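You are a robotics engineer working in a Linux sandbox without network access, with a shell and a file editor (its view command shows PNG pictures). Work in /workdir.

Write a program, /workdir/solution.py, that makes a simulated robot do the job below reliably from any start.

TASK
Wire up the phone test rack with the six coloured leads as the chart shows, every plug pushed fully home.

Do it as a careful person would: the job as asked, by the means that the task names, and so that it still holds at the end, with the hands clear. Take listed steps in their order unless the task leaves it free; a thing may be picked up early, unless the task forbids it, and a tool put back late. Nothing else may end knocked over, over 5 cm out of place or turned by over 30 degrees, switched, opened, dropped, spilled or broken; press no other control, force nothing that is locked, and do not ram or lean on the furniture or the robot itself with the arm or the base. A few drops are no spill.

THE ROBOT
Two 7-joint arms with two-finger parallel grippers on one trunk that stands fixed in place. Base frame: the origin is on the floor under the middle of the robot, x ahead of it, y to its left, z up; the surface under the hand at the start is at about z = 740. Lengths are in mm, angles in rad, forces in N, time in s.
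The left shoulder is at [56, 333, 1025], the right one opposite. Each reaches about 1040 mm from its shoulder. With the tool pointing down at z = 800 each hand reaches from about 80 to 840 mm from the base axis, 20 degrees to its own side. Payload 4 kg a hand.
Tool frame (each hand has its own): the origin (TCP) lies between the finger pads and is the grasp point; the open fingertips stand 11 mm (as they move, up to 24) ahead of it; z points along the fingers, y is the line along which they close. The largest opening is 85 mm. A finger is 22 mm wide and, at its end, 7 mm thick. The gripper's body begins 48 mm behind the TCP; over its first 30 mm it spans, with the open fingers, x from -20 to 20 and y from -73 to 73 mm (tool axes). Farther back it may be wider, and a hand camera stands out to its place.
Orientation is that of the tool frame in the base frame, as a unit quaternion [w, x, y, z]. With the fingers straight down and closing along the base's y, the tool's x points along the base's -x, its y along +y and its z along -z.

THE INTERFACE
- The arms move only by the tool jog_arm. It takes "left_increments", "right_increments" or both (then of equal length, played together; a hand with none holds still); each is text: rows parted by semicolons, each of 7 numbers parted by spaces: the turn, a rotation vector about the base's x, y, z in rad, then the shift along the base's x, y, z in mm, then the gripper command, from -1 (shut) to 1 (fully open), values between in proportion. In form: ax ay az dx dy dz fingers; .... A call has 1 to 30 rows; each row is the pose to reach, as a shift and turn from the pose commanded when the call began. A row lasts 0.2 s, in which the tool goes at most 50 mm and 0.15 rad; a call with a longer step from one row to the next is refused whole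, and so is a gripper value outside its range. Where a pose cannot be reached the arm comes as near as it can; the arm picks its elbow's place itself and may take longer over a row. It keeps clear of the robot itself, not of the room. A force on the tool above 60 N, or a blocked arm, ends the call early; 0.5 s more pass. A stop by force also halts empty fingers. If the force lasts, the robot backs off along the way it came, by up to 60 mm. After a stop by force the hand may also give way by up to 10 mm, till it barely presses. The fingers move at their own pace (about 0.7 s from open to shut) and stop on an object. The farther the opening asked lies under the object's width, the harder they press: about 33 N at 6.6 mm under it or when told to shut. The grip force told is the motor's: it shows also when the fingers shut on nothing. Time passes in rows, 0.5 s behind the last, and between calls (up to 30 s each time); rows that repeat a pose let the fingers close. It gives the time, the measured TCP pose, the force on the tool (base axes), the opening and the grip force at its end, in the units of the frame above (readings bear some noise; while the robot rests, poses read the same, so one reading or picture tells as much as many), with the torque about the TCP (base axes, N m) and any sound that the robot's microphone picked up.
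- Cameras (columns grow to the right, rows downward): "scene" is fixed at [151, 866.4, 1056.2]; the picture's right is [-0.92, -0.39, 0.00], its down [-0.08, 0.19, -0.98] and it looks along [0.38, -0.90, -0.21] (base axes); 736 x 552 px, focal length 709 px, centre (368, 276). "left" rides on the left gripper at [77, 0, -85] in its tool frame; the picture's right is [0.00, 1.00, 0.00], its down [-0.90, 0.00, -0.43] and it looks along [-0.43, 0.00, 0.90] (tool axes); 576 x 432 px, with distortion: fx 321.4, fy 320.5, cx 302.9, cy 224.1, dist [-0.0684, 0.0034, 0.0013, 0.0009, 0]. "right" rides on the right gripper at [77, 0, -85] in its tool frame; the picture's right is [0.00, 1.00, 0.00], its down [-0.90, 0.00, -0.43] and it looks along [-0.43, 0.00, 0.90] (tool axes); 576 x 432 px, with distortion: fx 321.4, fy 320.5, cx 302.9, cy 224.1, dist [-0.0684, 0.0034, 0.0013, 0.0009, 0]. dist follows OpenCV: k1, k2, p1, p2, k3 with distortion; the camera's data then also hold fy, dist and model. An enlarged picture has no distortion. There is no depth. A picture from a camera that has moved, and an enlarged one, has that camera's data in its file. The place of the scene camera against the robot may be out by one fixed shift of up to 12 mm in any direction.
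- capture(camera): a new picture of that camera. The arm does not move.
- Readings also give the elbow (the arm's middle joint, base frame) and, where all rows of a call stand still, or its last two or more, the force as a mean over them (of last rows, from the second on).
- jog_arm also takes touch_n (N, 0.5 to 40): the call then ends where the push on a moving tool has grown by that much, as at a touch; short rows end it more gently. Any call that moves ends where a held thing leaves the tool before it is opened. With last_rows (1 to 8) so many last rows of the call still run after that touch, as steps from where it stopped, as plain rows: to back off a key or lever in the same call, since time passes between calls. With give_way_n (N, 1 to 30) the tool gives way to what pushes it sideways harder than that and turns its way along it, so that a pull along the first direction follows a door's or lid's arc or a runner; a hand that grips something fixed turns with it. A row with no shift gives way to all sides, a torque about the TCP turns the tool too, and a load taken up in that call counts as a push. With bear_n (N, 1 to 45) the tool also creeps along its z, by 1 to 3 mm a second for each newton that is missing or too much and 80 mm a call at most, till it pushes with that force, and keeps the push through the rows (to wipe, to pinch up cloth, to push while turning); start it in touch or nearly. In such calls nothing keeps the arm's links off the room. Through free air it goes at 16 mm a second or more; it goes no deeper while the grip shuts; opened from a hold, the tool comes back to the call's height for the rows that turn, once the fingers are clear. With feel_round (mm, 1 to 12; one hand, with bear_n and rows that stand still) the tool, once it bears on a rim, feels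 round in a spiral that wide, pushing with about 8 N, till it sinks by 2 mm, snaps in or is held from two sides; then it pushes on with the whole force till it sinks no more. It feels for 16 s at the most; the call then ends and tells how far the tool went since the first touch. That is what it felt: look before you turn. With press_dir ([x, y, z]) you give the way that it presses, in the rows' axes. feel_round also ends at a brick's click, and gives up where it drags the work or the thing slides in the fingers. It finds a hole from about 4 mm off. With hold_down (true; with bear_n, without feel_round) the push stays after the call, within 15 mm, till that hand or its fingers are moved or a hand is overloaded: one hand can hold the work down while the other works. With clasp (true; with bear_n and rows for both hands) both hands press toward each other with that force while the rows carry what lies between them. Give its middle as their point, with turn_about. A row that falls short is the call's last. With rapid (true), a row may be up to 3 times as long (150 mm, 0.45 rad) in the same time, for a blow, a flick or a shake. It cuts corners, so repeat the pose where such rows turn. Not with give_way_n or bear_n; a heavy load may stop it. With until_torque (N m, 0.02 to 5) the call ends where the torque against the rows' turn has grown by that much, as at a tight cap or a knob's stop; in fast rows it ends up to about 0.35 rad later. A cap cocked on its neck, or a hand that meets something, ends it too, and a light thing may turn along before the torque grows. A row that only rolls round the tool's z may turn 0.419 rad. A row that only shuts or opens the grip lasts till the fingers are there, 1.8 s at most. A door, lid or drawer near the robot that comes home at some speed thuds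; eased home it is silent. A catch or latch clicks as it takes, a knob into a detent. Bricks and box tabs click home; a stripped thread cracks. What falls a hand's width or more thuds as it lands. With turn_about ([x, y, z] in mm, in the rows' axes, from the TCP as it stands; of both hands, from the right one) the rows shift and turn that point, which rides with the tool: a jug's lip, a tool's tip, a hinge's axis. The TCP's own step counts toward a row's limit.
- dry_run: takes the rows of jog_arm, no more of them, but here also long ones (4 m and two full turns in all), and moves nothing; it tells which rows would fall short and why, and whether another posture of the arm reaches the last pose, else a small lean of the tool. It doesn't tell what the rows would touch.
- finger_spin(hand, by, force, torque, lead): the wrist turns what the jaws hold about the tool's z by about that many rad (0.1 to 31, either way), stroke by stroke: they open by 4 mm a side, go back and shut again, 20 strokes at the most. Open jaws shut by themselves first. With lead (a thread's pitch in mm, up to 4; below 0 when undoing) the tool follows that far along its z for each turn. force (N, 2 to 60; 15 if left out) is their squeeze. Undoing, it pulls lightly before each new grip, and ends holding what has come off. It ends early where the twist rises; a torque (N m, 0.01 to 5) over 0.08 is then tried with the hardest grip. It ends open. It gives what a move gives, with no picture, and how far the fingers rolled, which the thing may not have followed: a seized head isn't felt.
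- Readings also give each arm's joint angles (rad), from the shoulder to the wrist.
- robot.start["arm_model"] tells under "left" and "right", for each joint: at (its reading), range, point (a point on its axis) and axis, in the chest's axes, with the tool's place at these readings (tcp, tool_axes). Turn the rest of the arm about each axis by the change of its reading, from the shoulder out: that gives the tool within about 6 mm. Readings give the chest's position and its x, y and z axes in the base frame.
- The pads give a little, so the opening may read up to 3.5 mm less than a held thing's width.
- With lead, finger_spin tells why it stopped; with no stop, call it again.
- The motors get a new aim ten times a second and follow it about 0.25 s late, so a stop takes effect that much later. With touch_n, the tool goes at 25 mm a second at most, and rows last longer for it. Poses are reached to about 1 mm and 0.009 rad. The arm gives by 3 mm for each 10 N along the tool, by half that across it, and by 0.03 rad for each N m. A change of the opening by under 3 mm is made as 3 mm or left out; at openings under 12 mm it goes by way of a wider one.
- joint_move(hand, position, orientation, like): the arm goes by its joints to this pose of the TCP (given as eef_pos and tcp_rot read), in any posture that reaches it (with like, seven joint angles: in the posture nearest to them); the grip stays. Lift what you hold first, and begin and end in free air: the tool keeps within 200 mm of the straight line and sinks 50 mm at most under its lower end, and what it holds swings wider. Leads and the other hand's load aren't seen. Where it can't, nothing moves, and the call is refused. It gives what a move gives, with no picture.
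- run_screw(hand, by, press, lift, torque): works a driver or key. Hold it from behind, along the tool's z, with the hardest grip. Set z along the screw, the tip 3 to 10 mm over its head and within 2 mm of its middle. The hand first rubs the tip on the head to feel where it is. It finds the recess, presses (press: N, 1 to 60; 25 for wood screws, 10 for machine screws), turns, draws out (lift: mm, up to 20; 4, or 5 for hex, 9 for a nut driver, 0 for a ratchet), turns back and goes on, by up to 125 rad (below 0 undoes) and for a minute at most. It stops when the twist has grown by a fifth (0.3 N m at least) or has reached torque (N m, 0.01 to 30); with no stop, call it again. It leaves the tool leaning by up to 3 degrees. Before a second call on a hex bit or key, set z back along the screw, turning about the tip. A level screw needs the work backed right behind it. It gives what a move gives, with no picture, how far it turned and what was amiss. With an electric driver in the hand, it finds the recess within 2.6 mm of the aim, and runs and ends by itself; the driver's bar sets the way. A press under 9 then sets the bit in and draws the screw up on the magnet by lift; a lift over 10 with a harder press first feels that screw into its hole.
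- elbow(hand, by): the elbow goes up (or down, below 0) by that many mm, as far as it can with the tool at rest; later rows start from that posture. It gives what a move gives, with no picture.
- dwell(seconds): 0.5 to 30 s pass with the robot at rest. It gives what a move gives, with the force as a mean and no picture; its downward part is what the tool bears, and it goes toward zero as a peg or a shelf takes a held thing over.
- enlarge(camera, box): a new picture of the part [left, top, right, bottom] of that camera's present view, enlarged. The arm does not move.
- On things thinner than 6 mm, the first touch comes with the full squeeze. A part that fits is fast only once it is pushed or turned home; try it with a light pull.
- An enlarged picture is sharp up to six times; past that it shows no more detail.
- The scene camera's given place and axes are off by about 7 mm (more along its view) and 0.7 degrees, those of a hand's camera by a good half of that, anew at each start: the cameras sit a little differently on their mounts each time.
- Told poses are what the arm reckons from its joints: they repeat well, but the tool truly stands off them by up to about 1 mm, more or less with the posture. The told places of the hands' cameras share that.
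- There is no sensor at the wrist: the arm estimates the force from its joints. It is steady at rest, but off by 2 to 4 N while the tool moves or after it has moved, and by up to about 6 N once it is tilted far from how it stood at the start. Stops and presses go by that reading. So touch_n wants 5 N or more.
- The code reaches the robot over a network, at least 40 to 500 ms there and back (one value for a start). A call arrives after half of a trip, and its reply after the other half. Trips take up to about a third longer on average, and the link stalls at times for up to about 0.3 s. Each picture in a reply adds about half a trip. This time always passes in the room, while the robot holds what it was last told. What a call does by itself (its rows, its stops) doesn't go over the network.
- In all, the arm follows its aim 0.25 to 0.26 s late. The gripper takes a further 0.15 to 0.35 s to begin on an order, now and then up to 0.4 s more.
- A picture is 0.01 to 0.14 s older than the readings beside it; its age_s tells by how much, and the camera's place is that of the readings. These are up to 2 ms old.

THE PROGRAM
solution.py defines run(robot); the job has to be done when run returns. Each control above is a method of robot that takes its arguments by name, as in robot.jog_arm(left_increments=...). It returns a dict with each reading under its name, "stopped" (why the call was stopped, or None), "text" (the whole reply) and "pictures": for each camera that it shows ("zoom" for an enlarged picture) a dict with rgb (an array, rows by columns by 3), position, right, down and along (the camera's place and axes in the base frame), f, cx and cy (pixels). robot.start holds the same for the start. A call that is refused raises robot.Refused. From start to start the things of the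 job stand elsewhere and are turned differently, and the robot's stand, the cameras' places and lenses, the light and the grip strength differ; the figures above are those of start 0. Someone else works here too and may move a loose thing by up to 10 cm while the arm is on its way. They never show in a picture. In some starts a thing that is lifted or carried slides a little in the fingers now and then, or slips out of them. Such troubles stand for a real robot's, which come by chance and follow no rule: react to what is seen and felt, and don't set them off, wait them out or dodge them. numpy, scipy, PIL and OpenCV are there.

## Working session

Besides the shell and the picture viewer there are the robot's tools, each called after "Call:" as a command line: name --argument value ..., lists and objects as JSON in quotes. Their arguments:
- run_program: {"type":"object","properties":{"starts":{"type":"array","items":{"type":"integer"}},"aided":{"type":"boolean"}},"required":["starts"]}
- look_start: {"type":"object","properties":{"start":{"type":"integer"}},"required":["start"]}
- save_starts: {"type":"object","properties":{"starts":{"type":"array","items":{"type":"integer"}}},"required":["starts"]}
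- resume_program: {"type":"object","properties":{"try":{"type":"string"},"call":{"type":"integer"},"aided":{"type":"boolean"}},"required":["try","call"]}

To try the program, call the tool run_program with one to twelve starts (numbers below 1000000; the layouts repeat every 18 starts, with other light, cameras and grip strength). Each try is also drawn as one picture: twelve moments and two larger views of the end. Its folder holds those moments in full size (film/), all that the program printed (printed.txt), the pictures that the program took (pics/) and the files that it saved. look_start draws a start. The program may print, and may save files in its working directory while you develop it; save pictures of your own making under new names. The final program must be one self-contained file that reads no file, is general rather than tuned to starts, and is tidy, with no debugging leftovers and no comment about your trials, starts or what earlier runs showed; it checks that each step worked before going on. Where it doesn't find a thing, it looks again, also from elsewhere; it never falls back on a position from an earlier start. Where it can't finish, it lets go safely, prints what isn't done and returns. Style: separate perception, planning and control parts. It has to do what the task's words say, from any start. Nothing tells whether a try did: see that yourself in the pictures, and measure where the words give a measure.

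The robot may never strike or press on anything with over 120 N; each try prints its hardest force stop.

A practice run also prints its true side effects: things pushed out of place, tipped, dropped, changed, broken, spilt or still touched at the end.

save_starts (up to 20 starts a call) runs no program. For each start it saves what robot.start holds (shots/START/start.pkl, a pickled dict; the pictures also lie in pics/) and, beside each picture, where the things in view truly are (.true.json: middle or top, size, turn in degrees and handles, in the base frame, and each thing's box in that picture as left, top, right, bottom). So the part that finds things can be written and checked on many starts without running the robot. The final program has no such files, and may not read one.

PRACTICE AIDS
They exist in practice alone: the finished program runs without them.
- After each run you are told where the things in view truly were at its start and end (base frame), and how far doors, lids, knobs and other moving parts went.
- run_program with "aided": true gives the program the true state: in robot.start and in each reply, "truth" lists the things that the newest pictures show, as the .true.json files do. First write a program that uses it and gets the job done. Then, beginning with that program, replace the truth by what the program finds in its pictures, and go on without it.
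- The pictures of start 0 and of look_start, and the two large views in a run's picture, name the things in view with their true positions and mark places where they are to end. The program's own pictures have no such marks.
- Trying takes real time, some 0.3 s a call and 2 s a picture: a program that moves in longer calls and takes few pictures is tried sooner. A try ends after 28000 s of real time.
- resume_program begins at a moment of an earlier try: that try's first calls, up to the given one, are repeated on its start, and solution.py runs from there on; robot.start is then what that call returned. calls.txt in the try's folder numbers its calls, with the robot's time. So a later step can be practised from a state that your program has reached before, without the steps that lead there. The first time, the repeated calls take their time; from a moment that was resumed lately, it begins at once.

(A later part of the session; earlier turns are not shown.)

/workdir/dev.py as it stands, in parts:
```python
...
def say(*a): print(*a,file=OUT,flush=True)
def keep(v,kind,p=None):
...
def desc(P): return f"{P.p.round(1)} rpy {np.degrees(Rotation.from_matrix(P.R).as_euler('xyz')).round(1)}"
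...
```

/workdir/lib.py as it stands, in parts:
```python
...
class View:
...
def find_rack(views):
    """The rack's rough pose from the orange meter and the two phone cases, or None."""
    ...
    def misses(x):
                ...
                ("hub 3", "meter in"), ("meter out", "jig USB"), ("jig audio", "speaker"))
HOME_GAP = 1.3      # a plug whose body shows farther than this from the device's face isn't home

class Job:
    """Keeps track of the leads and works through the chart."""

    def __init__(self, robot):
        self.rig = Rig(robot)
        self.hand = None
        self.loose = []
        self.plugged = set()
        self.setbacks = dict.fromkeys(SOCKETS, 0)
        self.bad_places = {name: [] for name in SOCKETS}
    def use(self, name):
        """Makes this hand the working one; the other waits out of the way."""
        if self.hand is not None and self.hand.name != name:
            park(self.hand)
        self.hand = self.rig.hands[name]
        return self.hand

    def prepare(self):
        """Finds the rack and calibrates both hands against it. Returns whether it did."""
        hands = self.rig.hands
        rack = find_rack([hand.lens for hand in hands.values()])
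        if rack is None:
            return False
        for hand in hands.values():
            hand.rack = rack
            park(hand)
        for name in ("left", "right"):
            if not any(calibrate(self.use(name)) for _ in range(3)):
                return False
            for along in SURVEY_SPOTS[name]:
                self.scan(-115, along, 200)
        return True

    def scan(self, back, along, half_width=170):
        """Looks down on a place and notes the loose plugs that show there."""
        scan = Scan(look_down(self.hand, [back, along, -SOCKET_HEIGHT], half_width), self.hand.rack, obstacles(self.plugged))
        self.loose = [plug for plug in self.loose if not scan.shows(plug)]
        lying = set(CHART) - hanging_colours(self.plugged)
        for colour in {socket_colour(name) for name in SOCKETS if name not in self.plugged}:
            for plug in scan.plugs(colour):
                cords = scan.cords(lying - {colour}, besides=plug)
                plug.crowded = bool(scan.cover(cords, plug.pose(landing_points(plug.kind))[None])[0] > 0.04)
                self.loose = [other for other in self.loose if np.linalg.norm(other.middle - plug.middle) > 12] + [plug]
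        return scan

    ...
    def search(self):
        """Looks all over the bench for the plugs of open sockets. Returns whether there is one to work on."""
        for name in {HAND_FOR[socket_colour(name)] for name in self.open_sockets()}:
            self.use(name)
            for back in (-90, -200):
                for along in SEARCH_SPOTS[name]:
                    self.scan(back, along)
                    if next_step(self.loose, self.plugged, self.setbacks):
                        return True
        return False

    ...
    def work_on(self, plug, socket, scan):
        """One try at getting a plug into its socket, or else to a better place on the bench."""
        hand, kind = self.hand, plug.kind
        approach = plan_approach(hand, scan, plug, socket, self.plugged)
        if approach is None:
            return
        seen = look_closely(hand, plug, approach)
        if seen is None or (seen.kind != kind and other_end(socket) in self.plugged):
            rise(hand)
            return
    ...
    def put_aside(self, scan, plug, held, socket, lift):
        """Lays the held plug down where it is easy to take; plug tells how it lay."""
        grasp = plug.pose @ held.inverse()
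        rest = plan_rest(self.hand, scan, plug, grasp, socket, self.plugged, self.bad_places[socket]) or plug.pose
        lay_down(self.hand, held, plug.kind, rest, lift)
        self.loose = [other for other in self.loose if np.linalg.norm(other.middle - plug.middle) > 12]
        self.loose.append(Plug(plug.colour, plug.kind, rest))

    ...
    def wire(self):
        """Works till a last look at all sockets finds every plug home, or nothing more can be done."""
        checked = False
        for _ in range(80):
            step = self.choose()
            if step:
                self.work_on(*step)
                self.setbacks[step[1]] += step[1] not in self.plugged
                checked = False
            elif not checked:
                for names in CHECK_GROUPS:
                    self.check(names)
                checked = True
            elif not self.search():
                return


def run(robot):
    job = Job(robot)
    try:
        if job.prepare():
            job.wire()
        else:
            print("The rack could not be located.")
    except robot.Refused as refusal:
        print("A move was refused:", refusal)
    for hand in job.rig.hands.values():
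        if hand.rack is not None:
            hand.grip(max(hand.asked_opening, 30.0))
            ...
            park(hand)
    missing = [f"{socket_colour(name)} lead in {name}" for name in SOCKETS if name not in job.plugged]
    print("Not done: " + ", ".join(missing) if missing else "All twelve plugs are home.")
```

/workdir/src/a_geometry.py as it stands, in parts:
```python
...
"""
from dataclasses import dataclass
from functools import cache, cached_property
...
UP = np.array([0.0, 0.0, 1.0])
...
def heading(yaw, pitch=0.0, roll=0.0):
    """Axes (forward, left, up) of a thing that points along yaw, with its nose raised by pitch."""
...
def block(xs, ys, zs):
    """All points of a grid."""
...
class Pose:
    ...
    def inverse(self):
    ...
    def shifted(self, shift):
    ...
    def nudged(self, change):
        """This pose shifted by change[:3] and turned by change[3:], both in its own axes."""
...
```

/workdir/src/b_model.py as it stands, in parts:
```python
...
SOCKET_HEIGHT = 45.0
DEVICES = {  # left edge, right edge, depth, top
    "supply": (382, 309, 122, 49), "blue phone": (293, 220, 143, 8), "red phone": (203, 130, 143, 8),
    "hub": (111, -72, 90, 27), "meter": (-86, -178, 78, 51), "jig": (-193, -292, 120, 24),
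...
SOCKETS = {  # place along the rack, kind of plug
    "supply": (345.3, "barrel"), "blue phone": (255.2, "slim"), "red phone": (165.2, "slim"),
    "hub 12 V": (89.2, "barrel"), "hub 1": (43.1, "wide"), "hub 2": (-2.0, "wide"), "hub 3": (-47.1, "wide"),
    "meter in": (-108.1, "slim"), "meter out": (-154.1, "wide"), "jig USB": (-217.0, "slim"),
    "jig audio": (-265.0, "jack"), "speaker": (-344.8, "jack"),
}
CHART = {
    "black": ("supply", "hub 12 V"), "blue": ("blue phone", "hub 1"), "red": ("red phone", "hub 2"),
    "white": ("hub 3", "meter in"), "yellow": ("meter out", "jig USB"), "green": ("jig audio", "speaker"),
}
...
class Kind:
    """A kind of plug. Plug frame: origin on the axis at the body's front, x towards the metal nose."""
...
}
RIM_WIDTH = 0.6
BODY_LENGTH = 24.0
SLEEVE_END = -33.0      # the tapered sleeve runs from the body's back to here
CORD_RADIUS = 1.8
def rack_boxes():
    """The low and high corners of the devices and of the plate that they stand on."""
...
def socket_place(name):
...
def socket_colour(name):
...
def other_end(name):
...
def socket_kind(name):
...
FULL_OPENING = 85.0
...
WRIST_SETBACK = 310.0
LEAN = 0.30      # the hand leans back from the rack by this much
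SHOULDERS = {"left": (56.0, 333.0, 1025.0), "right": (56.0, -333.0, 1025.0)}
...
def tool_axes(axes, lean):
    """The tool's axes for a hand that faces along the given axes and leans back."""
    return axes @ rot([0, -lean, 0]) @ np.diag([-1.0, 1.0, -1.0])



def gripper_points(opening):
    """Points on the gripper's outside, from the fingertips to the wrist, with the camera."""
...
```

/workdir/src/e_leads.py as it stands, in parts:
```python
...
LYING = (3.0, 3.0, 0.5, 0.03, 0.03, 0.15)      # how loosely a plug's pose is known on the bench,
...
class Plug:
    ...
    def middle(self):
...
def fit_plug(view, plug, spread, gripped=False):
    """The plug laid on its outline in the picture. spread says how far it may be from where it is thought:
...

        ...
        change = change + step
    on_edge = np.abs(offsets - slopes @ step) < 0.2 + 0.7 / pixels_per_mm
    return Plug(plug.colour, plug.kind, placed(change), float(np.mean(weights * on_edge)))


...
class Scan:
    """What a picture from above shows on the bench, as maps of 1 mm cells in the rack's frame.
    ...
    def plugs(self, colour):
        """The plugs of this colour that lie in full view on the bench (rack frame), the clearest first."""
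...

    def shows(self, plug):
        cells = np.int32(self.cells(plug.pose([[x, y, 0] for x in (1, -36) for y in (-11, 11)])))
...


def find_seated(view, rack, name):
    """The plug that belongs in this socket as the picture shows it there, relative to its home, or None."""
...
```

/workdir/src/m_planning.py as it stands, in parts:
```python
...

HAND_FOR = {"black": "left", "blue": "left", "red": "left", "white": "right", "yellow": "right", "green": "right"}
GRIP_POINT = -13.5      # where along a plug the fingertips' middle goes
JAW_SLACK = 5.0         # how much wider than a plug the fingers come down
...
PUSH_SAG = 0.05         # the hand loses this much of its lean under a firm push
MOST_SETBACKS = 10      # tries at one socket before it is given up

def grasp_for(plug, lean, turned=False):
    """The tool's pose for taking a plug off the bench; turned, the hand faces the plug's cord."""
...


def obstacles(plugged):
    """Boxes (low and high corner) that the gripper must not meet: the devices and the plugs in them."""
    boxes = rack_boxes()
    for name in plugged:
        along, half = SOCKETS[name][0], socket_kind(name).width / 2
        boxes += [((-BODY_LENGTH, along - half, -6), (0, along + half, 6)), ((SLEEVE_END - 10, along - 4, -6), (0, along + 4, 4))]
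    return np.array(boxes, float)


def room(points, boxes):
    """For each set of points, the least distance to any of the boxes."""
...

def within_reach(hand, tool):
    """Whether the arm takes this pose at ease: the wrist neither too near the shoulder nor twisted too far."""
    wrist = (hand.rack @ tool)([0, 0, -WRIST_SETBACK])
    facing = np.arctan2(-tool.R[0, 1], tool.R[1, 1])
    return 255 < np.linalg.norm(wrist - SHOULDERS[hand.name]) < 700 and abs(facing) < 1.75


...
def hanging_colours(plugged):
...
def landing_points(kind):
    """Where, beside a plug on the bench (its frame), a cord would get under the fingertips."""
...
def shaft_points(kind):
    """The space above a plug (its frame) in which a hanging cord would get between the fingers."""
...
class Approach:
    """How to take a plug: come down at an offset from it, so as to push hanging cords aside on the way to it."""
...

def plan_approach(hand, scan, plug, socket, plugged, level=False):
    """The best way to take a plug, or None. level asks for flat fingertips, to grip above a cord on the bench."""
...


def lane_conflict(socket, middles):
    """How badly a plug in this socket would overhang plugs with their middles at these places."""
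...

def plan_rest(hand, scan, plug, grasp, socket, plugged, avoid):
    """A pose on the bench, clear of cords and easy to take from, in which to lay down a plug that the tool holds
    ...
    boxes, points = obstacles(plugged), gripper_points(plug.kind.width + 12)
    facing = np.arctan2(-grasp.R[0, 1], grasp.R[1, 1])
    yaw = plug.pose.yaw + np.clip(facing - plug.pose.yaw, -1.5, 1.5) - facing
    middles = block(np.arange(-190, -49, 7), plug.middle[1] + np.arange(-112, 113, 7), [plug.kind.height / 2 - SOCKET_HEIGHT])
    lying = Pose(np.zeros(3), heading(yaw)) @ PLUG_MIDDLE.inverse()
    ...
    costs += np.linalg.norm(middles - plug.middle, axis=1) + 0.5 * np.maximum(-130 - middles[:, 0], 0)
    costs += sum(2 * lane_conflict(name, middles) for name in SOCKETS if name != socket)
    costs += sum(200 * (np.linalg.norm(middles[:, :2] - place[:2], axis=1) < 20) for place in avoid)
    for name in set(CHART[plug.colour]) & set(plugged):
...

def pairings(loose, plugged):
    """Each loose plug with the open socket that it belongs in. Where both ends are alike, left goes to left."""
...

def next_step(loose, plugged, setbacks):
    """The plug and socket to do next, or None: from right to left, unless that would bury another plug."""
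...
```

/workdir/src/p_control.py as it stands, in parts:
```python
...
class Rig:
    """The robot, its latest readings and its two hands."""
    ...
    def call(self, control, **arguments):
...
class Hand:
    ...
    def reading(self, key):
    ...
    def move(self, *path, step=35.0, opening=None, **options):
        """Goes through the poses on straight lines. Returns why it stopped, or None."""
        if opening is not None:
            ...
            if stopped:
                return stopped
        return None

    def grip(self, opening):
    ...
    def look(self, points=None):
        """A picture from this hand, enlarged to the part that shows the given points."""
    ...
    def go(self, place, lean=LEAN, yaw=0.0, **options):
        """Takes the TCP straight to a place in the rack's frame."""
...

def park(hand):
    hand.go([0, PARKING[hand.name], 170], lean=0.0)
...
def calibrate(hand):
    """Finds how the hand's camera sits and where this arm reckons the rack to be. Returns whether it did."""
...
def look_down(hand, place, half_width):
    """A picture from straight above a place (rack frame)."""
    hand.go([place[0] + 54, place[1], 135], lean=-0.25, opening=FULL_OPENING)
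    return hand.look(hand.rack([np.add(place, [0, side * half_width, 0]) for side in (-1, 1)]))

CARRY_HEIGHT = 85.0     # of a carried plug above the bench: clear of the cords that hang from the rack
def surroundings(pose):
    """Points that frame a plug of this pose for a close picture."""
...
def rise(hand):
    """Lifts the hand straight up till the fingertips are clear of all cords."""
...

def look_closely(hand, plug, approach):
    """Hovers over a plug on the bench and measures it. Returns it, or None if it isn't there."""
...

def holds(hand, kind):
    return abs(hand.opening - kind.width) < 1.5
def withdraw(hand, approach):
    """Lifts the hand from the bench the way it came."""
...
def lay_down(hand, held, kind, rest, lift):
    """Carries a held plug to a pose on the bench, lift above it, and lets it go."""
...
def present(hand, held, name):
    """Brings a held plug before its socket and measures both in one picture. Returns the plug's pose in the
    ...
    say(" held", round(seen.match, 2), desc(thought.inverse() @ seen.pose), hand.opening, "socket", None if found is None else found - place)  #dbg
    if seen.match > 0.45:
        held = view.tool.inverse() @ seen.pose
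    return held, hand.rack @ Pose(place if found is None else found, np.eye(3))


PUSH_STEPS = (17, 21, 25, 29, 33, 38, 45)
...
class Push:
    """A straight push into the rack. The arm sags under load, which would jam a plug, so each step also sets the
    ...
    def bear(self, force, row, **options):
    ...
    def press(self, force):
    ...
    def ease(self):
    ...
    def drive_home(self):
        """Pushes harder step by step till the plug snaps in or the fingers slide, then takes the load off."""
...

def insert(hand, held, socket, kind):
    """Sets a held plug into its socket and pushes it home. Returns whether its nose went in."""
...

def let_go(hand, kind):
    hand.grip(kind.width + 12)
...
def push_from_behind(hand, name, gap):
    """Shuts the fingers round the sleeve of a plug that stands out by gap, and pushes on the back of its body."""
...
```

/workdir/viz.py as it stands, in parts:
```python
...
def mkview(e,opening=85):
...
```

```bash
cd /workdir && for s in 113 110; do cat runs/018_start$s/dbg.txt | cut -c1-400 | head -20; cat runs/018_start$s/trace.txt | sed 's/ z \[[^]]*\]//; s/ 85\.[0-9] \[[^]]*\]//; s/#0 //; s/  */ /g' | cut -c1-200 | grep -v " 13[456]\.\]"; done
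```

```text
[2.068, -0.642, 1.33, 1.567, 0.628, 1.716, 2.454] [-0.002, 0.358, -0.721, 1.326, 0.232, 1.541, 2.449]
8 l joint [-123. 388. 231.] yaw 1 [-0.36 0.04 -0.56 2.2 0.62 0.27 2.39] [-564. 441. 660.] 
18 l joint [-123. 388. 230.] yaw 1 [-0.37 0.04 -0.58 2.2 -2.52 -0.27 -0.74] [-563. 441. 660.] 
21 l jog_a [ 0. 345. 170.] yaw 0 [-0.12 0.79 -0.62 1.1 -2.71 -1.37 -0.42] [-280. 476. 538.] 
28 r joint [-113. -172. 230.] yaw 1 [-0.47 0.05 -0.68 2.2 0.65 0.27 2.37] [-551. -243. 660.] 
38 r joint [-113. -172. 230.] yaw 1 [-0.36 0.04 -0.57 2.2 -2.53 -0.26 -0.73] [-552. -241. 660.] 
41 r jog_a [ 0. -320. 170.] yaw 0 [-0.47 0.77 -0.63 1.14 -2.71 -1.36 -0.13] [-304. -364. 544.] 
45 r jog_a [ -99. -345. 20.] yaw 46 [-1. 0.88 -0.9 1.85 -2.46 -0.62 0.59] [-391. -502. 512.] 
48 r jog_a [ -50. -346. 25.] yaw 0 [-0.58 0.7 -0.43 1.87 -2.58 -0.38 -0.23] [-338. -377. 564.] 
53 r jog_a [-101. -345. 20.] yaw -46 [-0.15 0.61 -0.01 2. -2.58 -0.35 -1.18] [-325. -267. 586.] 
55 r jog_a [ -49. -346. 25.] yaw 0 [-0.63 0.72 -0.51 1.86 -2.46 -0.41 -0.35] [-341. -392. 559.] 
60 r jog_a [-100. -265. 20.] yaw 46 [-0.82 0.82 -0.85 1.94 -2.42 -0.51 0.37] [-356. -452. 532.] 
63 r jog_a [ -50. -265. 25.] yaw 0 [-0.36 0.66 -0.36 1.91 -2.54 -0.35 -0.46] [-322. -321. 573.] 
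68 r jog_a [-100. -265. 20.] yaw -46 [ 0.04 0.61 -0.02 2. -2.5 -0.41 -1.45] [-323. -222. 586.] 
71 r jog_a [ -50. -266. 25.] yaw 0 [-0.43 0.69 -0.47 1.92 -2.35 -0.39 -0.64] [-322. -341. 567.] 
76 r jog_a [ -99. -151. 20.] yaw 46 [-0.51 0.77 -0.78 1.99 -2.32 -0.43 -0.01] [-310. -373. 546.] 
78 r jog_a [ -50. -149. 25.] yaw 0 [-0.05 0.67 -0.32 1.89 -2.44 -0.39 -0.82] [-305. -243. 572.] 
83 r jog_a [-100. -149. 20.] yaw -46 [ 0.24 0.65 -0.13 1.91 -2.46 -0.57 -1.73] [-316. -171. 576.] 
86 r jog_a [ -50. -150. 25.] yaw 0 [-0.13 0.69 -0.43 1.9 -2.27 -0.44 -0.96] [-299. -264. 567.] 
91 r jog_a [-100. -47. 20.] yaw 46 [-0.24 0.79 -0.77 1.93 -2.22 -0.47 -0.32] [-277. -302. 540.] 
94 r jog_a [-50. -47. 25.] yaw 0 [ 0.16 0.72 -0.36 1.78 -2.35 -0.52 -1.09] [-290. -188. 558.] 
99 r jog_a [-99. -47. 21.] yaw -46 [ 0.42 0.71 -0.18 1.76 -2.5 -0.72 -1.87] [-311. -119. 559.] 
101 r jog_a [-50. -47. 24.] yaw 0 [ 0.12 0.73 -0.42 1.78 -2.3 -0.55 -1.13] [-285. -198. 554.] 
104 r jog_a [ -0. -321. 170.] yaw 0 [-0.52 0.8 -0.73 1.15 -2.63 -1.37 -0.17] [-304. -378. 537.] 
107 l jog_a [-55. 36. 138.] yaw 0 [ 0.59 1.28 -0.59 0.07 -2.7 -1.98 -0.66] [-233. 216. 364.] 
110 l jog_a [-100. 0. 20.] yaw 46 [ 0.78 1.05 -0.3 0.99 -2.55 -1.22 -1.95] [-304. 184. 449.] 
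112 l jog_a [-50. -0. 25.] yaw 0 [ 0.58 1.01 -0.48 1.16 -2.35 -0.95 -1.24] [-271. 245. 467.] 
115 l jog_a [-60. 0. 120.] yaw 0 [ 0.66 1.31 -0.65 0.04 -2.62 -1.93 -0.7 ] [-243. 194. 350.] 
118 l jog_a [-100. 1. 20.] yaw -46 [ 0.36 0.97 -0.72 1.44 -2.24 -0.73 -0.57] [-248. 320. 482.] 
120 l jog_a [-50. -1. 24.] yaw 0 [ 0.58 1.01 -0.48 1.16 -2.37 -0.95 -1.22] [-271. 246. 467.] 
125 l jog_a [-100. 100. 20.] yaw 46 [ 0.63 0.9 -0.28 1.35 -2.52 -1.02 -1.96] [-302. 245. 502.] 
128 l jog_a [-50. 100. 24.] yaw 0 [ 0.4 0.88 -0.49 1.46 -2.31 -0.78 -1.25] [-271. 315. 509.] 
133 l jog_a [-100. 100. 21.] yaw -46 [ 0.15 0.87 -0.73 1.68 -2.23 -0.61 -0.52] [-256. 393. 513.] 
135 l jog_a [-50. 100. 24.] yaw 0 [ 0.42 0.87 -0.44 1.47 -2.35 -0.75 -1.22] [-276. 310. 513.] 
140 l jog_a [-100. 249. 21.] yaw 46 [ 0.42 0.73 -0.21 1.72 -2.48 -0.75 -1.86] [-314. 326. 554.] 
143 l jog_a [-50. 250. 24.] yaw 0 [ 0.13 0.75 -0.45 1.76 -2.27 -0.56 -1.13] [-290. 405. 550.] 
148 l jog_a [-100. 250. 21.] yaw -46 [-0.22 0.81 -0.79 1.9 -2.21 -0.5 -0.3 ] [-284. 508. 534.] 
151 l jog_a [-50. 249. 24.] yaw 0 [ 0.15 0.74 -0.41 1.75 -2.31 -0.55 -1.09] [-293. 399. 551.] 
156 l jog_a [-101. 345. 20.] yaw 46 [ 0.26 0.67 -0.17 1.87 -2.44 -0.61 -1.74] [-321. 375. 572.] 
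158 l jog_a [-49. 346. 25.] yaw 0 [-0.11 0.72 -0.47 1.84 -2.28 -0.48 -0.95] [-302. 470. 559.] 
163 l jog_a [-100. 346. 20.] yaw -45 [-0.49 0.82 -0.85 1.95 -2.24 -0.5 -0.08] [-312. 585. 531.] 
166 l jog_a [-50. 346. 25.] yaw 0 [-0.08 0.7 -0.43 1.85 -2.33 -0.46 -0.9 ] [-305. 463. 562.] 
168 l jog_a [ 0. 345. 170.] yaw 0 [-0.14 0.81 -0.68 1.1 -2.65 -1.39 -0.45] [-277. 483. 534.] 
[-0.23, 0.272, -0.805, 1.515, 0.197, 1.438, 2.559] [-0.113, 0.433, -0.609, 1.365, 0.244, 1.419, 2.655]
8 l joint [ 26. 295. 230.] yaw 1 [-0.3 0.04 -0.51 2.2 0.62 0.27 2.39] [-414. 347. 660.] 
18 l joint [ 27. 294. 230.] yaw 1 [-0.34 0.04 -0.55 2.2 -2.54 -0.26 -0.73] [-413. 347. 660.] 
20 l jog_a [ -0. 345. 170.] yaw 0 [-0.5 0.46 -0.72 1.7 -2.81 -1.11 -0.3 ] [-268. 434. 618.] 
24 r joint [ 37. -265. 230.] yaw 1 [-0.4 0.04 -0.61 2.2 0.64 0.27 2.37] [-400. -335. 660.] 
34 r joint [ 37. -264. 230.] yaw 1 [-0.4 0.04 -0.61 2.2 -2.49 -0.26 -0.79] [-402. -335. 660.] 
36 r jog_a [ 0. -321. 170.] yaw 0 [-0.52 0.43 -0.71 1.74 -2.83 -1.09 -0.31] [-264. -413. 623.] 
40 r jog_a [-100. -345. 20.] yaw 46 [-0.9 0.58 -0.73 2.42 -2.38 -0.16 0.32] [-274. -501. 595.] 
43 r jog_a [ -50. -345. 25.] yaw 0 [-0.15 0.44 -0.07 2.4 -2.77 0. -0.29] [-236. -353. 621.] 
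48 r jog_a [-100. -344. 20.] yaw -46 [ 0.48 0.46 0.43 2.48 -2.42 -0.08 -1.64] [-245. -238. 616.] 
50 r jog_a [ -49. -345. 24.] yaw 0 [-0.12 0.44 -0.02 2.4 -1.85 0.02 -1.2 ] [-234. -347. 620.] 
56 r jog_a [-100. -265. 21.] yaw 46 [-0.56 0.54 -0.69 2.46 -1.76 -0.13 -0.59] [-234. -440. 602.] 
59 r jog_a [ -50. -265. 24.] yaw 0 [-0.34 0.57 -0.7 2.37 -1.59 -0.42 -1.74] [-204. -400. 597.] 
64 r jog_a [-100. -265. 20.] yaw -46 [ 0.25 0.48 -0.26 2.39 -2. -0.45 -2.37] [-225. -278. 614.] 
67 r jog_a [ -50. -265. 25.] yaw 0 [-0. 0.46 -0.25 2.38 -1.63 -0.17 -1.71] [-226. -326. 617.] 
73 r jog_a [ -99. -150. 20.] yaw 46 [-0. 0.52 -0.51 2.4 -1.54 -0.14 -1.22] [-206. -326. 607.] 
75 r jog_a [ -50. -149. 25.] yaw 0 [ 0.19 0.55 -0.48 2.24 -1.88 -0.43 -1.77] [-198. -285. 600.] 
80 r jog_a [-100. -150. 20.] yaw -46 [ 0.48 0.57 -0.36 2.17 -2.25 -0.65 -2.39] [-211. -220. 595.] 
83 r jog_a [ -50. -150. 25.] yaw 0 [ 0.23 0.54 -0.42 2.24 -1.91 -0.4 -1.74] [-203. -275. 602.] 
88 r jog_a [-100. -47. 20.] yaw 46 [ 0.13 0.66 -0.76 2.22 -1.74 -0.41 -1.24] [-159. -293. 574.] 
90 r jog_a [-50. -47. 25.] yaw 0 [ 0.36 0.67 -0.61 2.03 -1.99 -0.65 -1.83] [-169. -235. 571.] 
95 r jog_a [-99. -47. 20.] yaw -46 [ 0.58 0.7 -0.5 1.9 -2.31 -0.87 -2.44] [-185. -176. 562.] 
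97 r jog_a [-51. -46. 25.] yaw 0 [ 0.35 0.68 -0.61 2.03 -1.98 -0.65 -1.82] [-168. -236. 571.] 
100 r jog_a [ -0. -320. 170.] yaw 0 [-0.72 0.56 -1.08 1.74 -2.6 -1.17 -0.53] [-250. -473. 598.] 
106 l jog_a [-100. 1. 20.] yaw 46 [ 0.85 0.74 -0.26 1.72 -2.54 -0.88 -2.26] [-229. 132. 552.] 
108 l jog_a [-50. 0. 25.] yaw 0 [ 0.63 0.69 -0.39 1.85 -2.24 -0.63 -1.64] [-201. 188. 565.] 
113 l jog_a [-99. -1. 20.] yaw -46 [ 0.38 0.68 -0.64 2.06 -2. -0.43 -1.07] [-175. 250. 568.] 
115 l jog_a [-50. 1. 25.] yaw 0 [ 0.6 0.7 -0.43 1.85 -2.21 -0.66 -1.66] [-195. 193. 562.] 
120 l jog_a [-100. 100. 21.] yaw 46 [ 0.64 0.63 -0.32 2. -2.38 -0.73 -2.31] [-220. 197. 581.] 
122 l jog_a [-50. 100. 25.] yaw 0 [ 0.41 0.6 -0.42 2.09 -2.07 -0.49 -1.68] [-204. 252. 588.] 
127 l jog_a [-100. 100. 20.] yaw -46 [ 0.17 0.58 -0.57 2.27 -1.79 -0.26 -1.11] [-197. 308. 594.] 
130 l jog_a [-50. 100. 25.] yaw 0 [ 0.39 0.6 -0.43 2.09 -2.06 -0.49 -1.68] [-202. 256. 588.] 
134 l jog_a [-100. 250. 20.] yaw 46 [ 0.39 0.49 -0.19 2.31 -2.15 -0.46 -2.26] [-237. 270. 611.] 
137 l jog_a [-50. 250. 25.] yaw 0 [ 0.12 0.48 -0.26 2.33 -1.83 -0.22 -1.59] [-230. 323. 613.] 
142 l jog_a [-100. 250. 20.] yaw -46 [-0.34 0.52 -0.57 2.43 -1.75 -0.09 -0.71] [-232. 414. 606.] 
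145 l jog_a [-49. 250. 24.] yaw 0 [ 0.28 0.47 -0.03 2.33 -2.17 -0.11 -1.25] [-240. 292. 616.] 
150 l jog_a [-100. 345. 20.] yaw 46 [ 0.44 0.45 0.27 2.43 -2.21 -0.17 -1.9 ] [-252. 266. 617.] 
152 l jog_a [-50. 345. 24.] yaw 0 [-0.17 0.46 -0.21 2.36 -1.92 -0.09 -1.19] [-241. 378. 617.] 
158 l jog_a [-100. 345. 20.] yaw -46 [-0.94 0.67 -0.94 2.4 -1.94 -0.3 -0.18] [-281. 551. 572.] 
160 l jog_a [-50. 345. 25.] yaw 0 [-0.21 0.47 -0.25 2.36 -1.86 -0.1 -1.24] [-242. 386. 616.] 
162 l jog_a [ -1. 344. 170.] yaw 0 [-0.67 0.57 -1.03 1.7 -2.62 -1.18 -0.48] [-257. 484. 597.] 
```

```bash
cd /workdir && python - <<'E'
def sub(s,a,b,n=1):
    assert s.count(a)>=1,a
    return s.replace(a,b)
# ---------------- model
p='src/b_model.py'; s=open(p).read()
s=sub(s,'''RIM_WIDTH = 0.6
''','''CORD = Kind(9.0, 3.6, True, (0, 0, 0), (0, 0))      # a stretch of cord, with room for its bends
RIM_WIDTH = 0.6
''')
s=sub(s,'''np.diag([-1.0, 1.0, -1.0])



def gripper_points''','''np.diag([-1.0, 1.0, -1.0])


@cache
def gripper_points''')
open(p,'w').write(s)
# ---------------- leads
p='src/e_leads.py'; s=open(p).read()
s=sub(s,'''    on_edge = np.abs(offsets - slopes @ step) < 0.2 + 0.7 / pixels_per_mm
''','''    fuzzy = 0.5 * (plug.colour == "white")      # its shaded edges are as grey as the bench
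    on_edge = np.abs(offsets - slopes @ step) < 0.2 + max(fuzzy, 0.7 / pixels_per_mm)
''')
s=sub(s,'''    def shows(self, plug):''','''    def follow_cord(self, plug):
        """Poses on a plug's cord, 5 mm apart, from its sleeve backwards and each facing the plug."""
        layer = self.layers[plug.colour].astype(np.float32)
        pose, turns = plug.pose.nudged([SLEEVE_END + 5, 0, 0, 0, 0, 0]), np.linspace(-0.4, 0.4, 9)
        for _ in range(24):
            ways = [Pose(pose.p, heading(pose.yaw + turn)) for turn in turns]
            cover = self.cover(layer, np.array([way(block(np.arange(-14, -2), [-1, 0, 1], [0])) for way in ways]))
            if cover.max() < 0.35:
                return
            pose = ways[np.argmax(cover - 0.1 * np.abs(turns))].nudged([-5, 0, 0, 0, 0, 0])
            yield pose

    def shows(self, plug):''')
open(p,'w').write(s)
# ---------------- planning
p='src/m_planning.py'; s=open(p).read()
s=sub(s,'''HAND_FOR = {"black": "left", "blue": "left", "red": "left", "white": "right", "yellow": "right", "green": "right"}
''','')
s=sub(s,'''def grasp_for(plug''','''def hand_for(rack, *alongs):
    """The hand for work at these places along the rack: the nearer one, unless the other waits there."""
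    if max(alongs) > 130 or min(alongs) < -130:
        return "left" if np.mean(alongs) > 0 else "right"
    return "left" if rack([0, np.mean(alongs), 0])[1] > 0 else "right"


def grasp_for(plug''')
s=sub(s,'''def obstacles(plugged):
    """Boxes (low and high corner) that the gripper must not meet: the devices and the plugs in them."""
    boxes = rack_boxes()
    for name in plugged:
        along, half = SOCKETS[name][0], socket_kind(name).width / 2
        boxes += [((-BODY_LENGTH, along - half, -6), (0, along + half, 6)), ((SLEEVE_END - 10, along - 4, -6), (0, along + 4, 4))]
    return np.array(boxes, float)
''','''def seated_boxes(name):
    along, half = SOCKETS[name][0], socket_kind(name).width / 2
    return [((-BODY_LENGTH, along - half, -6), (0, along + half, 6)), ((SLEEVE_END - 10, along - 4, -6), (0, along + 4, 4))]


def obstacles(plugged):
    """Boxes (low and high corner) that the gripper must not meet: the devices and the plugs in them."""
    return np.array(rack_boxes() + [box for name in plugged for box in seated_boxes(name)], float)
''')
s=sub(s,'''def within_reach(hand, tool):
    """Whether the arm takes this pose at ease: the wrist neither too near the shoulder nor twisted too far."""
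    wrist = (hand.rack @ tool)([0, 0, -WRIST_SETBACK])
    facing = np.arctan2(-tool.R[0, 1], tool.R[1, 1])
    return 255 < np.linalg.norm(wrist - SHOULDERS[hand.name]) < 700 and abs(facing) < 1.75
''','''def facing_of(tool):
    return np.arctan2(-tool.R[0, 1], tool.R[1, 1])


def within_reach(hand, tool):
    """Whether the arm takes this pose at ease and stays off the wall to the rack's right."""
    wrist = tool([0, 0, -WRIST_SETBACK])
    stretch = np.linalg.norm(hand.rack(wrist) - SHOULDERS[hand.name])
    return 255 < stretch < 685 and abs(facing_of(tool)) < 1.9 and wrist[1] > -450


def plan_look_down(hand, place):
    """The tool's pose for a picture of a place from as nearly straight above as the arm reaches."""
    for lean, back in ((-0.25, 0), (-0.12, 35), (0.0, 70)):
        axes = tool_axes(np.eye(3), lean)
        tool = Pose(np.array([place[0] - back, place[1], 236]) - axes @ hand.camera_seat.p, axes)
        if within_reach(hand, tool):
            break
    return tool


def can_push(tool, kind):
    """Whether the gripper stays off the devices in this pose, also as it sags under the push."""
    sagged = tool.nudged([0, 0, 0, 0, PUSH_SAG, 0])
    return room(sagged(gripper_points(kind.width)), np.array(rack_boxes(), float)) > 0.5
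''')
i=s.index('def plan_approach'); j=s.index('def plan_rest')
s=s[:i]+'''def plan_approach(hand, scan, plug, plugged, socket=None):
    """The best way to take a plug, if possible one that leads straight into the socket, or None."""
    boxes, points = obstacles(plugged), gripper_points(plug.kind.width + JAW_SLACK)
    offsets = block(np.arange(-48, 49, 4), np.arange(-48, 49, 4), [0])
    cords = scan.cords(hanging_colours(plugged), besides=plug)
    costs = 3000 * scan.cover(cords, plug.pose(shaft_points(plug.kind)) + offsets[:, None]) + np.linalg.norm(offsets, axis=1)
    offsets = offsets[np.argsort(costs)[:120]]
    grasps = [(lean, turned, False) for lean in (0.0, 0.15, -0.15, 0.3, -0.3, 0.45, -0.45, 0.6) for turned in (False, True)]
    if socket:
        home = Plug(plug.colour, plug.kind, Pose(socket_place(socket), np.eye(3)))
        grasps = [(lean, False, True) for lean in (LEAN, 0.22, 0.38, 0.15, 0.08)
                  if can_push(grasp_for(home, lean), plug.kind)] + grasps
    for lean, turned, direct in grasps:
        grasp = grasp_for(plug, lean, turned)
        if not within_reach(hand, grasp) or room(grasp(points), boxes) < 3:
            continue
        for offset in offsets:
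            path = [offset * share + UP * 12 for share in (0.33, 0.67, 1)] + [offset + UP * height for height in (25, 40, 55)]
            if within_reach(hand, grasp.shifted(offset)) and room(grasp(points) + np.array(path)[:, None], boxes).min() > 3:
                return Approach(lean, turned, offset, direct)
    return None


def plan_tug(hand, scan, plug, plugged):
    """A stretch of a plug's cord by which to draw the plug out of a tight place, with the way to it, or None."""
    others = scan.cords(set(CHART) - {plug.colour}, besides=plug)
    for pose in list(scan.follow_cord(plug))[1::2]:
        stretch = Plug(plug.colour, CORD, Pose(pose([-GRIP_POINT, 0, 0]) * [1, 1, 0] + UP * (CORD_RADIUS - SOCKET_HEIGHT), pose.R))
        if scan.cover(others, stretch.pose(block(np.arange(-26, 0, 2), np.arange(-9, 10), [0]))[None])[0] < 0.02:
            approach = plan_approach(hand, scan, stretch, plugged)
            if approach:
                return stretch, approach
    return None


@cache
def blocking_sockets(plug):
    """The sockets in which a plug would bar the fingers' way down to this one."""
    points = grasp_for(plug, LEAN)(gripper_points(plug.kind.width + JAW_SLACK))
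    way = np.vstack([points + UP * height for height in (0, 20, 40)])
    return {name for name in SOCKETS if room(way, np.array(seated_boxes(name), float)) < 5}


def overhangs(socket, middles):
    """Whether the cord from this socket would hang over plugs with their middles at these places."""
    return (np.abs(middles[..., 1] - SOCKETS[socket][0]) < 35) & (middles[..., 0] > -140)


'''+s[j:]
s=sub(s,'''    facing = np.arctan2(-grasp.R[0, 1], grasp.R[1, 1])
''','''    facing = facing_of(grasp)
''')
s=sub(s,'''np.arange(-190, -49, 7)''','''np.arange(-190, -70, 7)''')
s=sub(s,'''    costs += sum(2 * lane_conflict(name, middles) for name in SOCKETS if name != socket)
''','''    costs += sum(4 * overhangs(name, middles) for name in SOCKETS if name != socket)
''')
i=s.index('def next_step')
s=s[:i]+'''def buries(plug, socket, loose):
    """How many other loose plugs would be out of the fingers' reach once this plug is in the socket."""
    return sum(socket in blocking_sockets(other) for other in loose if other is not plug)


def next_step(loose, plugged, setbacks):
    """The plug and socket to do next, or None: from right to left, unless that would bury another plug."""
    pairs = list(pairings(loose, plugged))
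    waiting = [plug for plug, _ in pairs]

    def cost(pair):
        plug, socket = pair
        overhung = sum(overhangs(socket, other.middle) for other in waiting if other is not plug)
        order = 0.6 * (len(CHART) - list(CHART).index(plug.colour)) + 0.1 * (socket == CHART[plug.colour][0])
        return order + 20 * buries(plug, socket, waiting) + 2 * overhung + 8 * plug.crowded + 1.5 * setbacks[socket]

    return min((pair for pair in pairs if setbacks[pair[1]] < MOST_SETBACKS), key=cost, default=None)
'''
open(p,'w').write(s)
# ---------------- control
p='src/p_control.py'; s=open(p).read()
s=sub(s,'''        """Goes through the poses on straight lines. Returns why it stopped, or None."""''','''        """Goes through the poses on straight lines. Returns why it didn't get there, or None."""''')
s=sub(s,'''                return stopped
        return None
''','''                return stopped
        return "fell short" if np.linalg.norm(self.pose.p - last.p) > 8 else None
''')
s=sub(s,'''def park(hand):''','''def set_posture(hand):
    """Turns the wrist over while it is stretched out, so that the hand can turn far both ways with the elbow up."""
    x, y, z, w = Rotation.from_matrix(tool_axes(np.eye(3), 0.7)).as_quat()
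    place = [510.0, float(np.copysign(280, SHOULDERS[hand.name][1])), 1015.0]
    for wrist in ([0.6, 0.27, 2.4], [0.6 - np.pi, -0.27, 2.4 - np.pi]):
        with suppress(hand.rig.robot.Refused):
            hand.rig.call("joint_move", hand=hand.name, position=place, orientation=[w, x, y, z],
                          like=[-0.3, 0.05, -0.5, 2.2, *wrist])


def tuck_elbow(hand):
    """Raises an elbow that has swung out beyond the rack's end."""
    if abs(hand.rack.inverse()(hand.reading("elbow"))[1]) > max(440, abs(hand.rack.inverse()(SHOULDERS[hand.name])[1]) + 50):
        with suppress(hand.rig.robot.Refused):
            hand.rig.call("elbow", hand=hand.name, by=60)


def park(hand):''')
s=sub(s,'''    """A picture from straight above a place (rack frame)."""
    hand.go([place[0] + 54, place[1], 135], lean=-0.25, opening=FULL_OPENING)
''','''    """A picture from above a place (rack frame)."""
    hand.move(hand.rack @ plan_look_down(hand, place), opening=FULL_OPENING)
''')
i=s.index('def look_closely'); j=s.index('def holds')
s=s[:i]+'''def hover(hand, plug, approach):
    """Goes to where the approach to a plug begins. Returns whether it got there."""
    pose = hand.rack @ grasp_for(plug, approach.lean, approach.turned).shifted(approach.offset + UP * 62)
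    if hand.move(pose.shifted(UP * 45), opening=45.0):
        return False
    tuck_elbow(hand)
    return not hand.move(pose)


def look_closely(hand, plug):
    """Measures a plug on the bench under the hand. Returns it, or None if it isn't there."""
    thought = hand.rack @ plug.pose
    view = hand.look(surroundings(thought))
    seen = max((fit_plug(view, Plug(plug.colour, socket_kind(name), thought), LYING) for name in CHART[plug.colour]),
               key=lambda plug: plug.match)
    keep(view, "near", seen)  #dbg
    say(" near", round(seen.match, 2), desc(thought.inverse() @ seen.pose))  #dbg
    seen.pose = hand.rack.inverse() @ seen.pose
    return seen if seen.match > 0.4 else None


def take(hand, plug, approach):
    """Comes down on a plug and shuts the fingers. Returns the plug's pose in the tool's frame and how far above
    the planned height the fingertips landed."""
    grasp = hand.rack @ grasp_for(plug, approach.lean, approach.turned)
    over, offset = grasp.shifted(UP * (plug.kind.height + 2)), hand.rack.R @ approach.offset
    hand.grip(plug.kind.width + JAW_SLACK)
    if not hand.move(over.shifted(offset), over, step=12):
        hand.move(over)
        hand.move(grasp, step=4, touch_n=6)
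        hand.grip(0.0)
    held = hand.pose.inverse() @ hand.rack @ plug.pose
    square = grasp.inverse() @ hand.rack @ Pose(plug.pose.p, heading(plug.pose.yaw, plug.pose.pitch))
    say(" take", hand.opening, hand.pose.p - grasp.p, hand.reading("ft_force"), hand.reading("joint angles"), hand.reading("elbow") - hand.rack.p)  #dbg
    return Pose(held.p * [1, 0, 1], square.R), hand.pose.p[2] - grasp.p[2]


'''+s[j:]
s=sub(s,'''    if seen.match > 0.45:
        held = view.tool.inverse() @ seen.pose
    return held, hand.rack @ Pose(place if found is None else found, np.eye(3))
''','''    if seen.match > 0.45:
        held = view.tool.inverse() @ seen.pose
    socket = Pose(place if found is None else found, np.eye(3))
    return (held, hand.rack @ socket) if can_push(socket @ held.inverse(), kind) else None
''')
i=s.index('def insert'); j=s.index('def let_go')
s=s[:i]+'''def insert(hand, held, socket, kind, feel):
    """Sets a held plug into its socket and pushes it home; with feel, it feels for the mouth if it meets the rim.
    Returns whether the plug's nose went in."""
    def tool_at(gap):
        return socket.nudged([-gap, 0, 0, 0, 0, 0]) @ held.inverse()

    def entered():
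        return hand.rig.snapped or push.travel + kind.nose[0] > 1.1

    hand.rig.snapped = False
    push = Push(hand, tool_at(0.0))
    hand.move(tool_at(kind.nose[0] + 6), step=12)
    hand.move(tool_at(kind.nose[0] + 3))
    say("  before", desc(socket.inverse() @ hand.pose @ held))  #dbg
    hand.move(tool_at(0.0), step=2, touch_n=8)
    say("  touch", desc(socket.inverse() @ hand.pose @ held), round(push.travel + kind.nose[0], 1))  #dbg
    push.press(12)
    if not entered() and push.travel + kind.nose[0] > -2.0:
        push.press(16)
        if feel and not entered():
            push.bear(14, np.zeros(6), feel_round=2.5)
            astray = (socket.inverse() @ hand.pose @ held).p * [0, 1, 1]
            if np.linalg.norm(astray) > 3.5 and not hand.rig.snapped:
                return False
            socket = socket.nudged([*astray, 0, 0, 0])
            push = Push(hand, tool_at(0.0))
    if not entered():
        push.ease()
        return False
    push.drive_home()
    return True


def back_off(hand):
    hand.move(hand.pose.shifted(-22 * hand.rack.R[:, 0]), step=10)
    rise(hand)


'''+s[j:]
open(p,'w').write(s)
p='src/a_geometry.py'; s=open(p).read()
s=sub(s,'from dataclasses import','from contextlib import suppress\nfrom dataclasses import')
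open(p,'w').write(s)
E
cat > src/r_job.py <<'E'


# ======================================================================================
# The job
# ======================================================================================

SURVEY_SPOTS = {"left": (70, 270), "right": (-90, -290)}
SEARCH_SPOTS = (0, 130, -130, 260, -260, 400, -400)
CHECK_GROUPS = (("supply",), ("blue phone", "red phone"), ("hub 12 V", "hub 1", "hub 2"),
                ("hub 3", "meter in"), ("meter out", "jig USB"), ("jig audio", "speaker"))
HOME_GAP = 2.0      # a plug whose body shows farther than this from the device's face isn't home


class Job:
    """Keeps track of the leads and works through the chart."""

    def __init__(self, robot):
        self.rig = Rig(robot)
        self.hand = None
        self.loose = []
        self.plugged = set()
        self.setbacks = dict.fromkeys(SOCKETS, 0)
        self.misses = dict.fromkeys(SOCKETS, 0)
        self.bad_places = {name: [] for name in SOCKETS}

    def use(self, name):
        """Makes this hand the working one; the other waits out of the way."""
        if self.hand is not None and self.hand.name != name:
            park(self.hand)
        self.hand = self.rig.hands[name]
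        return self.hand

    def use_hand_for(self, *alongs):
        return self.use(hand_for(self.hand.rack, *alongs))

    def prepare(self):
        """Finds the rack and calibrates both hands against it. Returns whether it did."""
        hands = self.rig.hands
        rack = find_rack([hand.lens for hand in hands.values()])
        if rack is None:
            return False
        for hand in hands.values():
            hand.rack = rack
            set_posture(hand)
            park(hand)
        for name in ("left", "right"):
            if not any(calibrate(self.use(name)) for _ in range(3)):
                return False
            for along in SURVEY_SPOTS[name]:
                self.scan(-115, along, 200)
        return True

    def scan(self, back, along, half_width=170):
        """Looks down on a place and notes the loose plugs that show there."""
        view = look_down(self.hand, [back, along, -SOCKET_HEIGHT], half_width)
        scan = Scan(view, self.hand.rack, obstacles(self.plugged))
        keep(scan.view, "survey")  #dbg
        self.loose = [plug for plug in self.loose if not scan.shows(plug)]
        lying = set(CHART) - hanging_colours(self.plugged)
        for colour in {socket_colour(name) for name in SOCKETS if name not in self.plugged}:
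            for plug in scan.plugs(colour):
                cords = scan.cords(lying - {colour}, besides=plug)
                plug.crowded = bool(scan.cover(cords, plug.pose(landing_points(plug.kind))[None])[0] > 0.04)
                self.forget(plug)
                self.loose.append(plug)
        return scan

    def forget(self, plug):
        self.loose = [other for other in self.loose if np.linalg.norm(other.middle - plug.middle) > 12]

    def choose(self):
        """The next plug, its socket and a scan from above it, or None."""
        for looks in range(6):
            step = next_step(self.loose, self.plugged, self.setbacks)
            if step is None:
                return None
            plug, socket = step
            hand = self.use_hand_for(plug.middle[1], SOCKETS[socket][0])
            scan = self.scan(min(plug.middle[0], -60), plug.middle[1])
            steps = [next_step(self.loose, self.plugged, self.setbacks)] if looks < 2 else pairings(self.loose, self.plugged)
            for other, socket in filter(None, steps):
                if (other.colour == plug.colour and np.linalg.norm(other.middle - plug.middle) < 30 and scan.shows(other)
                        and (looks >= 2 or hand_for(hand.rack, other.middle[1], SOCKETS[socket][0]) == hand.name)):
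                    return other, socket, scan
        return None

    def search(self):
        """Looks all over the bench for the plugs of open sockets. Returns whether there is one to work on."""
        wanted = [SOCKETS[name][0] for name in SOCKETS if name not in self.plugged and self.setbacks[name] < MOST_SETBACKS]
        for back in (-80, -190) if wanted else ():
            for along in sorted(SEARCH_SPOTS, key=lambda along: np.abs(np.subtract(wanted, along)).min()):
                self.use_hand_for(along)
                self.scan(back, along)
                if next_step(self.loose, self.plugged, self.setbacks):
                    return True
        return False

    def work_on(self, plug, socket, scan):
        """One try at getting a plug into its socket, or else to a better place on the bench."""
        hand = self.hand
        say(plug.colour, socket, round(plug.match, 2), plug.crowded, desc(plug.pose), self.rig.readings["time_s"], hand.name[0])  #dbg
        too_soon = buries(plug, socket, [other for other, _ in pairings(self.loose, self.plugged)]) and not self.setbacks[socket]
        approach = plan_approach(hand, scan, plug, self.plugged, None if too_soon else socket)
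        say(" ", approach)  #dbg
        if approach is None:
            self.tug(scan, plug, socket)
            return
        seen = look_closely(hand, plug) if hover(hand, plug, approach) else None
        if seen and seen.kind != plug.kind:
            socket = other_end(socket)
        if seen is None or socket in self.plugged:
            rise(hand)
            return
        held, landed = take(hand, seen, approach)
        if landed > 1.8 or not holds(hand, seen.kind):
            self.bad_places[socket].append(seen.middle)
            approach.direct = False
        if not 6 < hand.opening < seen.kind.width + JAW_SLACK - 1:
            hand.grip(seen.kind.width + JAW_SLACK)
            withdraw(hand, approach)
        elif not approach.direct:
            self.put_aside(scan, seen, held, socket, 14.0)
        else:
            withdraw(hand, approach)
            self.plug_in(scan, seen, held, socket)

    def plug_in(self, scan, plug, held, socket):
        """Puts the held plug into the socket, or else back on the bench; plug tells how it lay."""
        hand = self.hand
        presented = present(hand, held, socket)
        if presented and insert(hand, *presented, plug.kind, feel=self.misses[socket] > 0):
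            let_go(hand, plug.kind)
            self.forget(plug)
            if self.rig.snapped:
                self.plugged.add(socket)
            else:
                self.check([socket], doubted=True)
            return
        self.misses[socket] += bool(presented)
        back_off(hand)
        if hand.opening > 6:
            self.put_aside(scan, plug, held, socket, CARRY_HEIGHT)

    def tug(self, scan, plug, socket):
        """Draws a plug that the fingers can't get at into the open by its cord."""
        hand = self.hand
        plan = plan_tug(hand, scan, plug, self.plugged)
        say(" * TUG", plan and (plan[0].middle.round(), plan[1]))  #dbg
        if plan is None or not hover(hand, *plan):
            rise(hand)
            return
        take(hand, *plan)
        if 1.5 < hand.opening < 7.5:
            self.put_aside(scan, plug, hand.pose.inverse() @ hand.rack @ plug.pose, socket, 8.0)
        else:
            hand.grip(CORD.width + JAW_SLACK)
            withdraw(hand, plan[1])

    def put_aside(self, scan, plug, held, socket, lift):
        """Lays the held plug down where it is easy to take; plug tells how it lay."""
        grasp = plug.pose @ held.inverse()
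        rest = plan_rest(self.hand, scan, plug, grasp, socket, self.plugged, self.bad_places[socket]) or plug.pose
        say(" aside", desc(rest))  #dbg
        lay_down(self.hand, held, plug.kind, rest, lift)
        self.forget(plug)
        self.loose.append(Plug(plug.colour, plug.kind, rest))

    def check(self, names, doubted=False):
        """Looks at neighbouring sockets from above, pushes home what stands out or is doubted,
        and notes which are plugged."""
        places = [SOCKETS[name][0] for name in names]
        hand = self.use_hand_for(*places)
        for pushes_left in (2, 1, 0):
            view = look_down(hand, [-22, np.mean(places), 0], np.ptp(places) * 0.6 + 50)
            seated = {name: find_seated(view, hand.rack, name) for name in names}
            standing = {name: plug for name, plug in seated.items() if plug and (doubted or plug.pose.p[0] < -HOME_GAP)}
            if not standing or not pushes_left:
                break
            for name, plug in standing.items():
                push_from_behind(hand, name, max(0.0, -plug.pose.p[0]))
            doubted = False
        self.plugged -= set(names)
        self.plugged |= {name for name, plug in seated.items() if plug and name not in standing}

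    def wire(self):
        """Works till a last look at all sockets finds every plug home, or nothing more can be done."""
        checked = False
        for _ in range(80):
            step = self.choose()
            if step:
                self.work_on(*step)
                self.setbacks[step[1]] += step[1] not in self.plugged
                checked = False
            elif not checked:
                for names in CHECK_GROUPS:
                    self.check(names)
                checked = True
            elif not self.search():
                return


def run(robot):
    job = Job(robot)
    try:
        if job.prepare():
            job.wire()
        else:
            print("The rack could not be located.")
    except robot.Refused as refusal:
        print("A move was refused:", refusal)
    for hand in job.rig.hands.values():
        if hand.rack is not None:
            hand.grip(max(hand.asked_opening, 30.0))
            rise(hand)
            park(hand)
    missing = [f"{socket_colour(name)} lead in {name}" for name in SOCKETS if name not in job.plugged]
    print("Not done: " + ", ".join(missing) if missing else "All twelve plugs are home.")
E
python build.py dev.py && python - <<'E'
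import sys; sys.path.insert(0,'/workdir')
from viz import *
import pickle,time
# sign of the sag, and offline tug plans
T=Pose(np.zeros(3),tool_axes(np.eye(3),0.3)); print(T.nudged([0,0,0,0,PUSH_SAG,0]).R[:,2],T.R[:,2])
for n in SOCKETS:
    k=socket_kind(n); home=Plug('red',k,Pose(socket_place(n),np.eye(3)))
    print(n,[l for l in (0.3,0.22,0.38,0.15,0.08,0) if can_push(grasp_for(home,l),k)])
class H: pass
for d,i,col,open_ in (('015_start109',61,'red',['red phone']),('015_start112',44,'white',['meter in']),('015_start113',46,'blue',['hub 1','jig audio']),('012_start0',57,'black',['supply','hub 12 V'])):
    e=pickle.load(open(f'runs/{d}/log.pkl','rb'))[i]; h=H(); h.name=e['hand']; h.rack=Pose(*e['rack']); plugged=set(SOCKETS)-set(open_)
    sc=Scan(mkview(e),h.rack,obstacles(plugged))
    for p in sc.plugs(col):
        t=time.time(); a=plan_approach(h,sc,p,plugged,open_[0]); g=plan_tug(h,sc,p,plugged)
        print(d,p.middle.round(),round(np.degrees(p.pose.yaw)),a,'\n   ',len(list(sc.follow_cord(p))),g and (g[0].middle.round(),round(np.degrees(g[0].pose.yaw)),g[1]),blocking_sockets(p),round(time.time()-t,1))
        if g:
            r=plan_rest(h,sc,p,grasp_for(g[0],g[1].lean,g[1].turned),open_[0],plugged,[]); print('    rest',r and (r.p.round(),np.degrees(r.yaw)))
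E
```

```text
[ 0.24740396  0.         -0.96891242] [ 0.29552021  0.         -0.95533649]
supply [0.3, 0.22, 0.38]
blue phone [0.3, 0.22, 0.38, 0.15, 0.08, 0]
red phone [0.3, 0.22, 0.38, 0.15, 0.08, 0]
hub 12 V [0.3, 0.22, 0.38, 0.15, 0.08]
hub 1 [0.3, 0.22, 0.38, 0.15, 0.08]
hub 2 [0.3, 0.22, 0.38, 0.15, 0.08]
hub 3 [0.3, 0.22, 0.38]
meter in [0.3, 0.22, 0.38]
meter out [0.3, 0.22, 0.38]
jig USB [0.3, 0.22, 0.38]
jig audio [0.3, 0.22, 0.38, 0.15]
speaker [0.3, 0.22, 0.38]
015_start109 [-11. 140. -41.] 25 None 
    24 (array([-98., 105., -43.]), 20, Approach(lean=0.0, turned=False, offset=array([-32., -36.,   0.]), direct=False)) {'hub 12 V', 'red phone'} 0.2
    rest (array([-59., 175., -41.]), np.float64(0.0))
015_start112 [ -27. -115.  -41.] 3 None 
    24 (array([ -51., -117.,  -43.]), 3, Approach(lean=0.45, turned=False, offset=array([0., 0., 0.]), direct=False)) {'meter out', 'meter in'} 0.1
    rest (array([-59., -87., -41.]), np.float64(0.0))
012_start0 [-20. 367. -40.] -33 Approach(lean=0.38, turned=False, offset=array([0., 0., 0.]), direct=True) 
    24 (array([-40., 380., -43.]), -27, Approach(lean=0.0, turned=False, offset=array([0., 0., 0.]), direct=False)) {'supply'} 0.1
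    rest (array([-59., 367., -40.]), np.float64(0.0))
```

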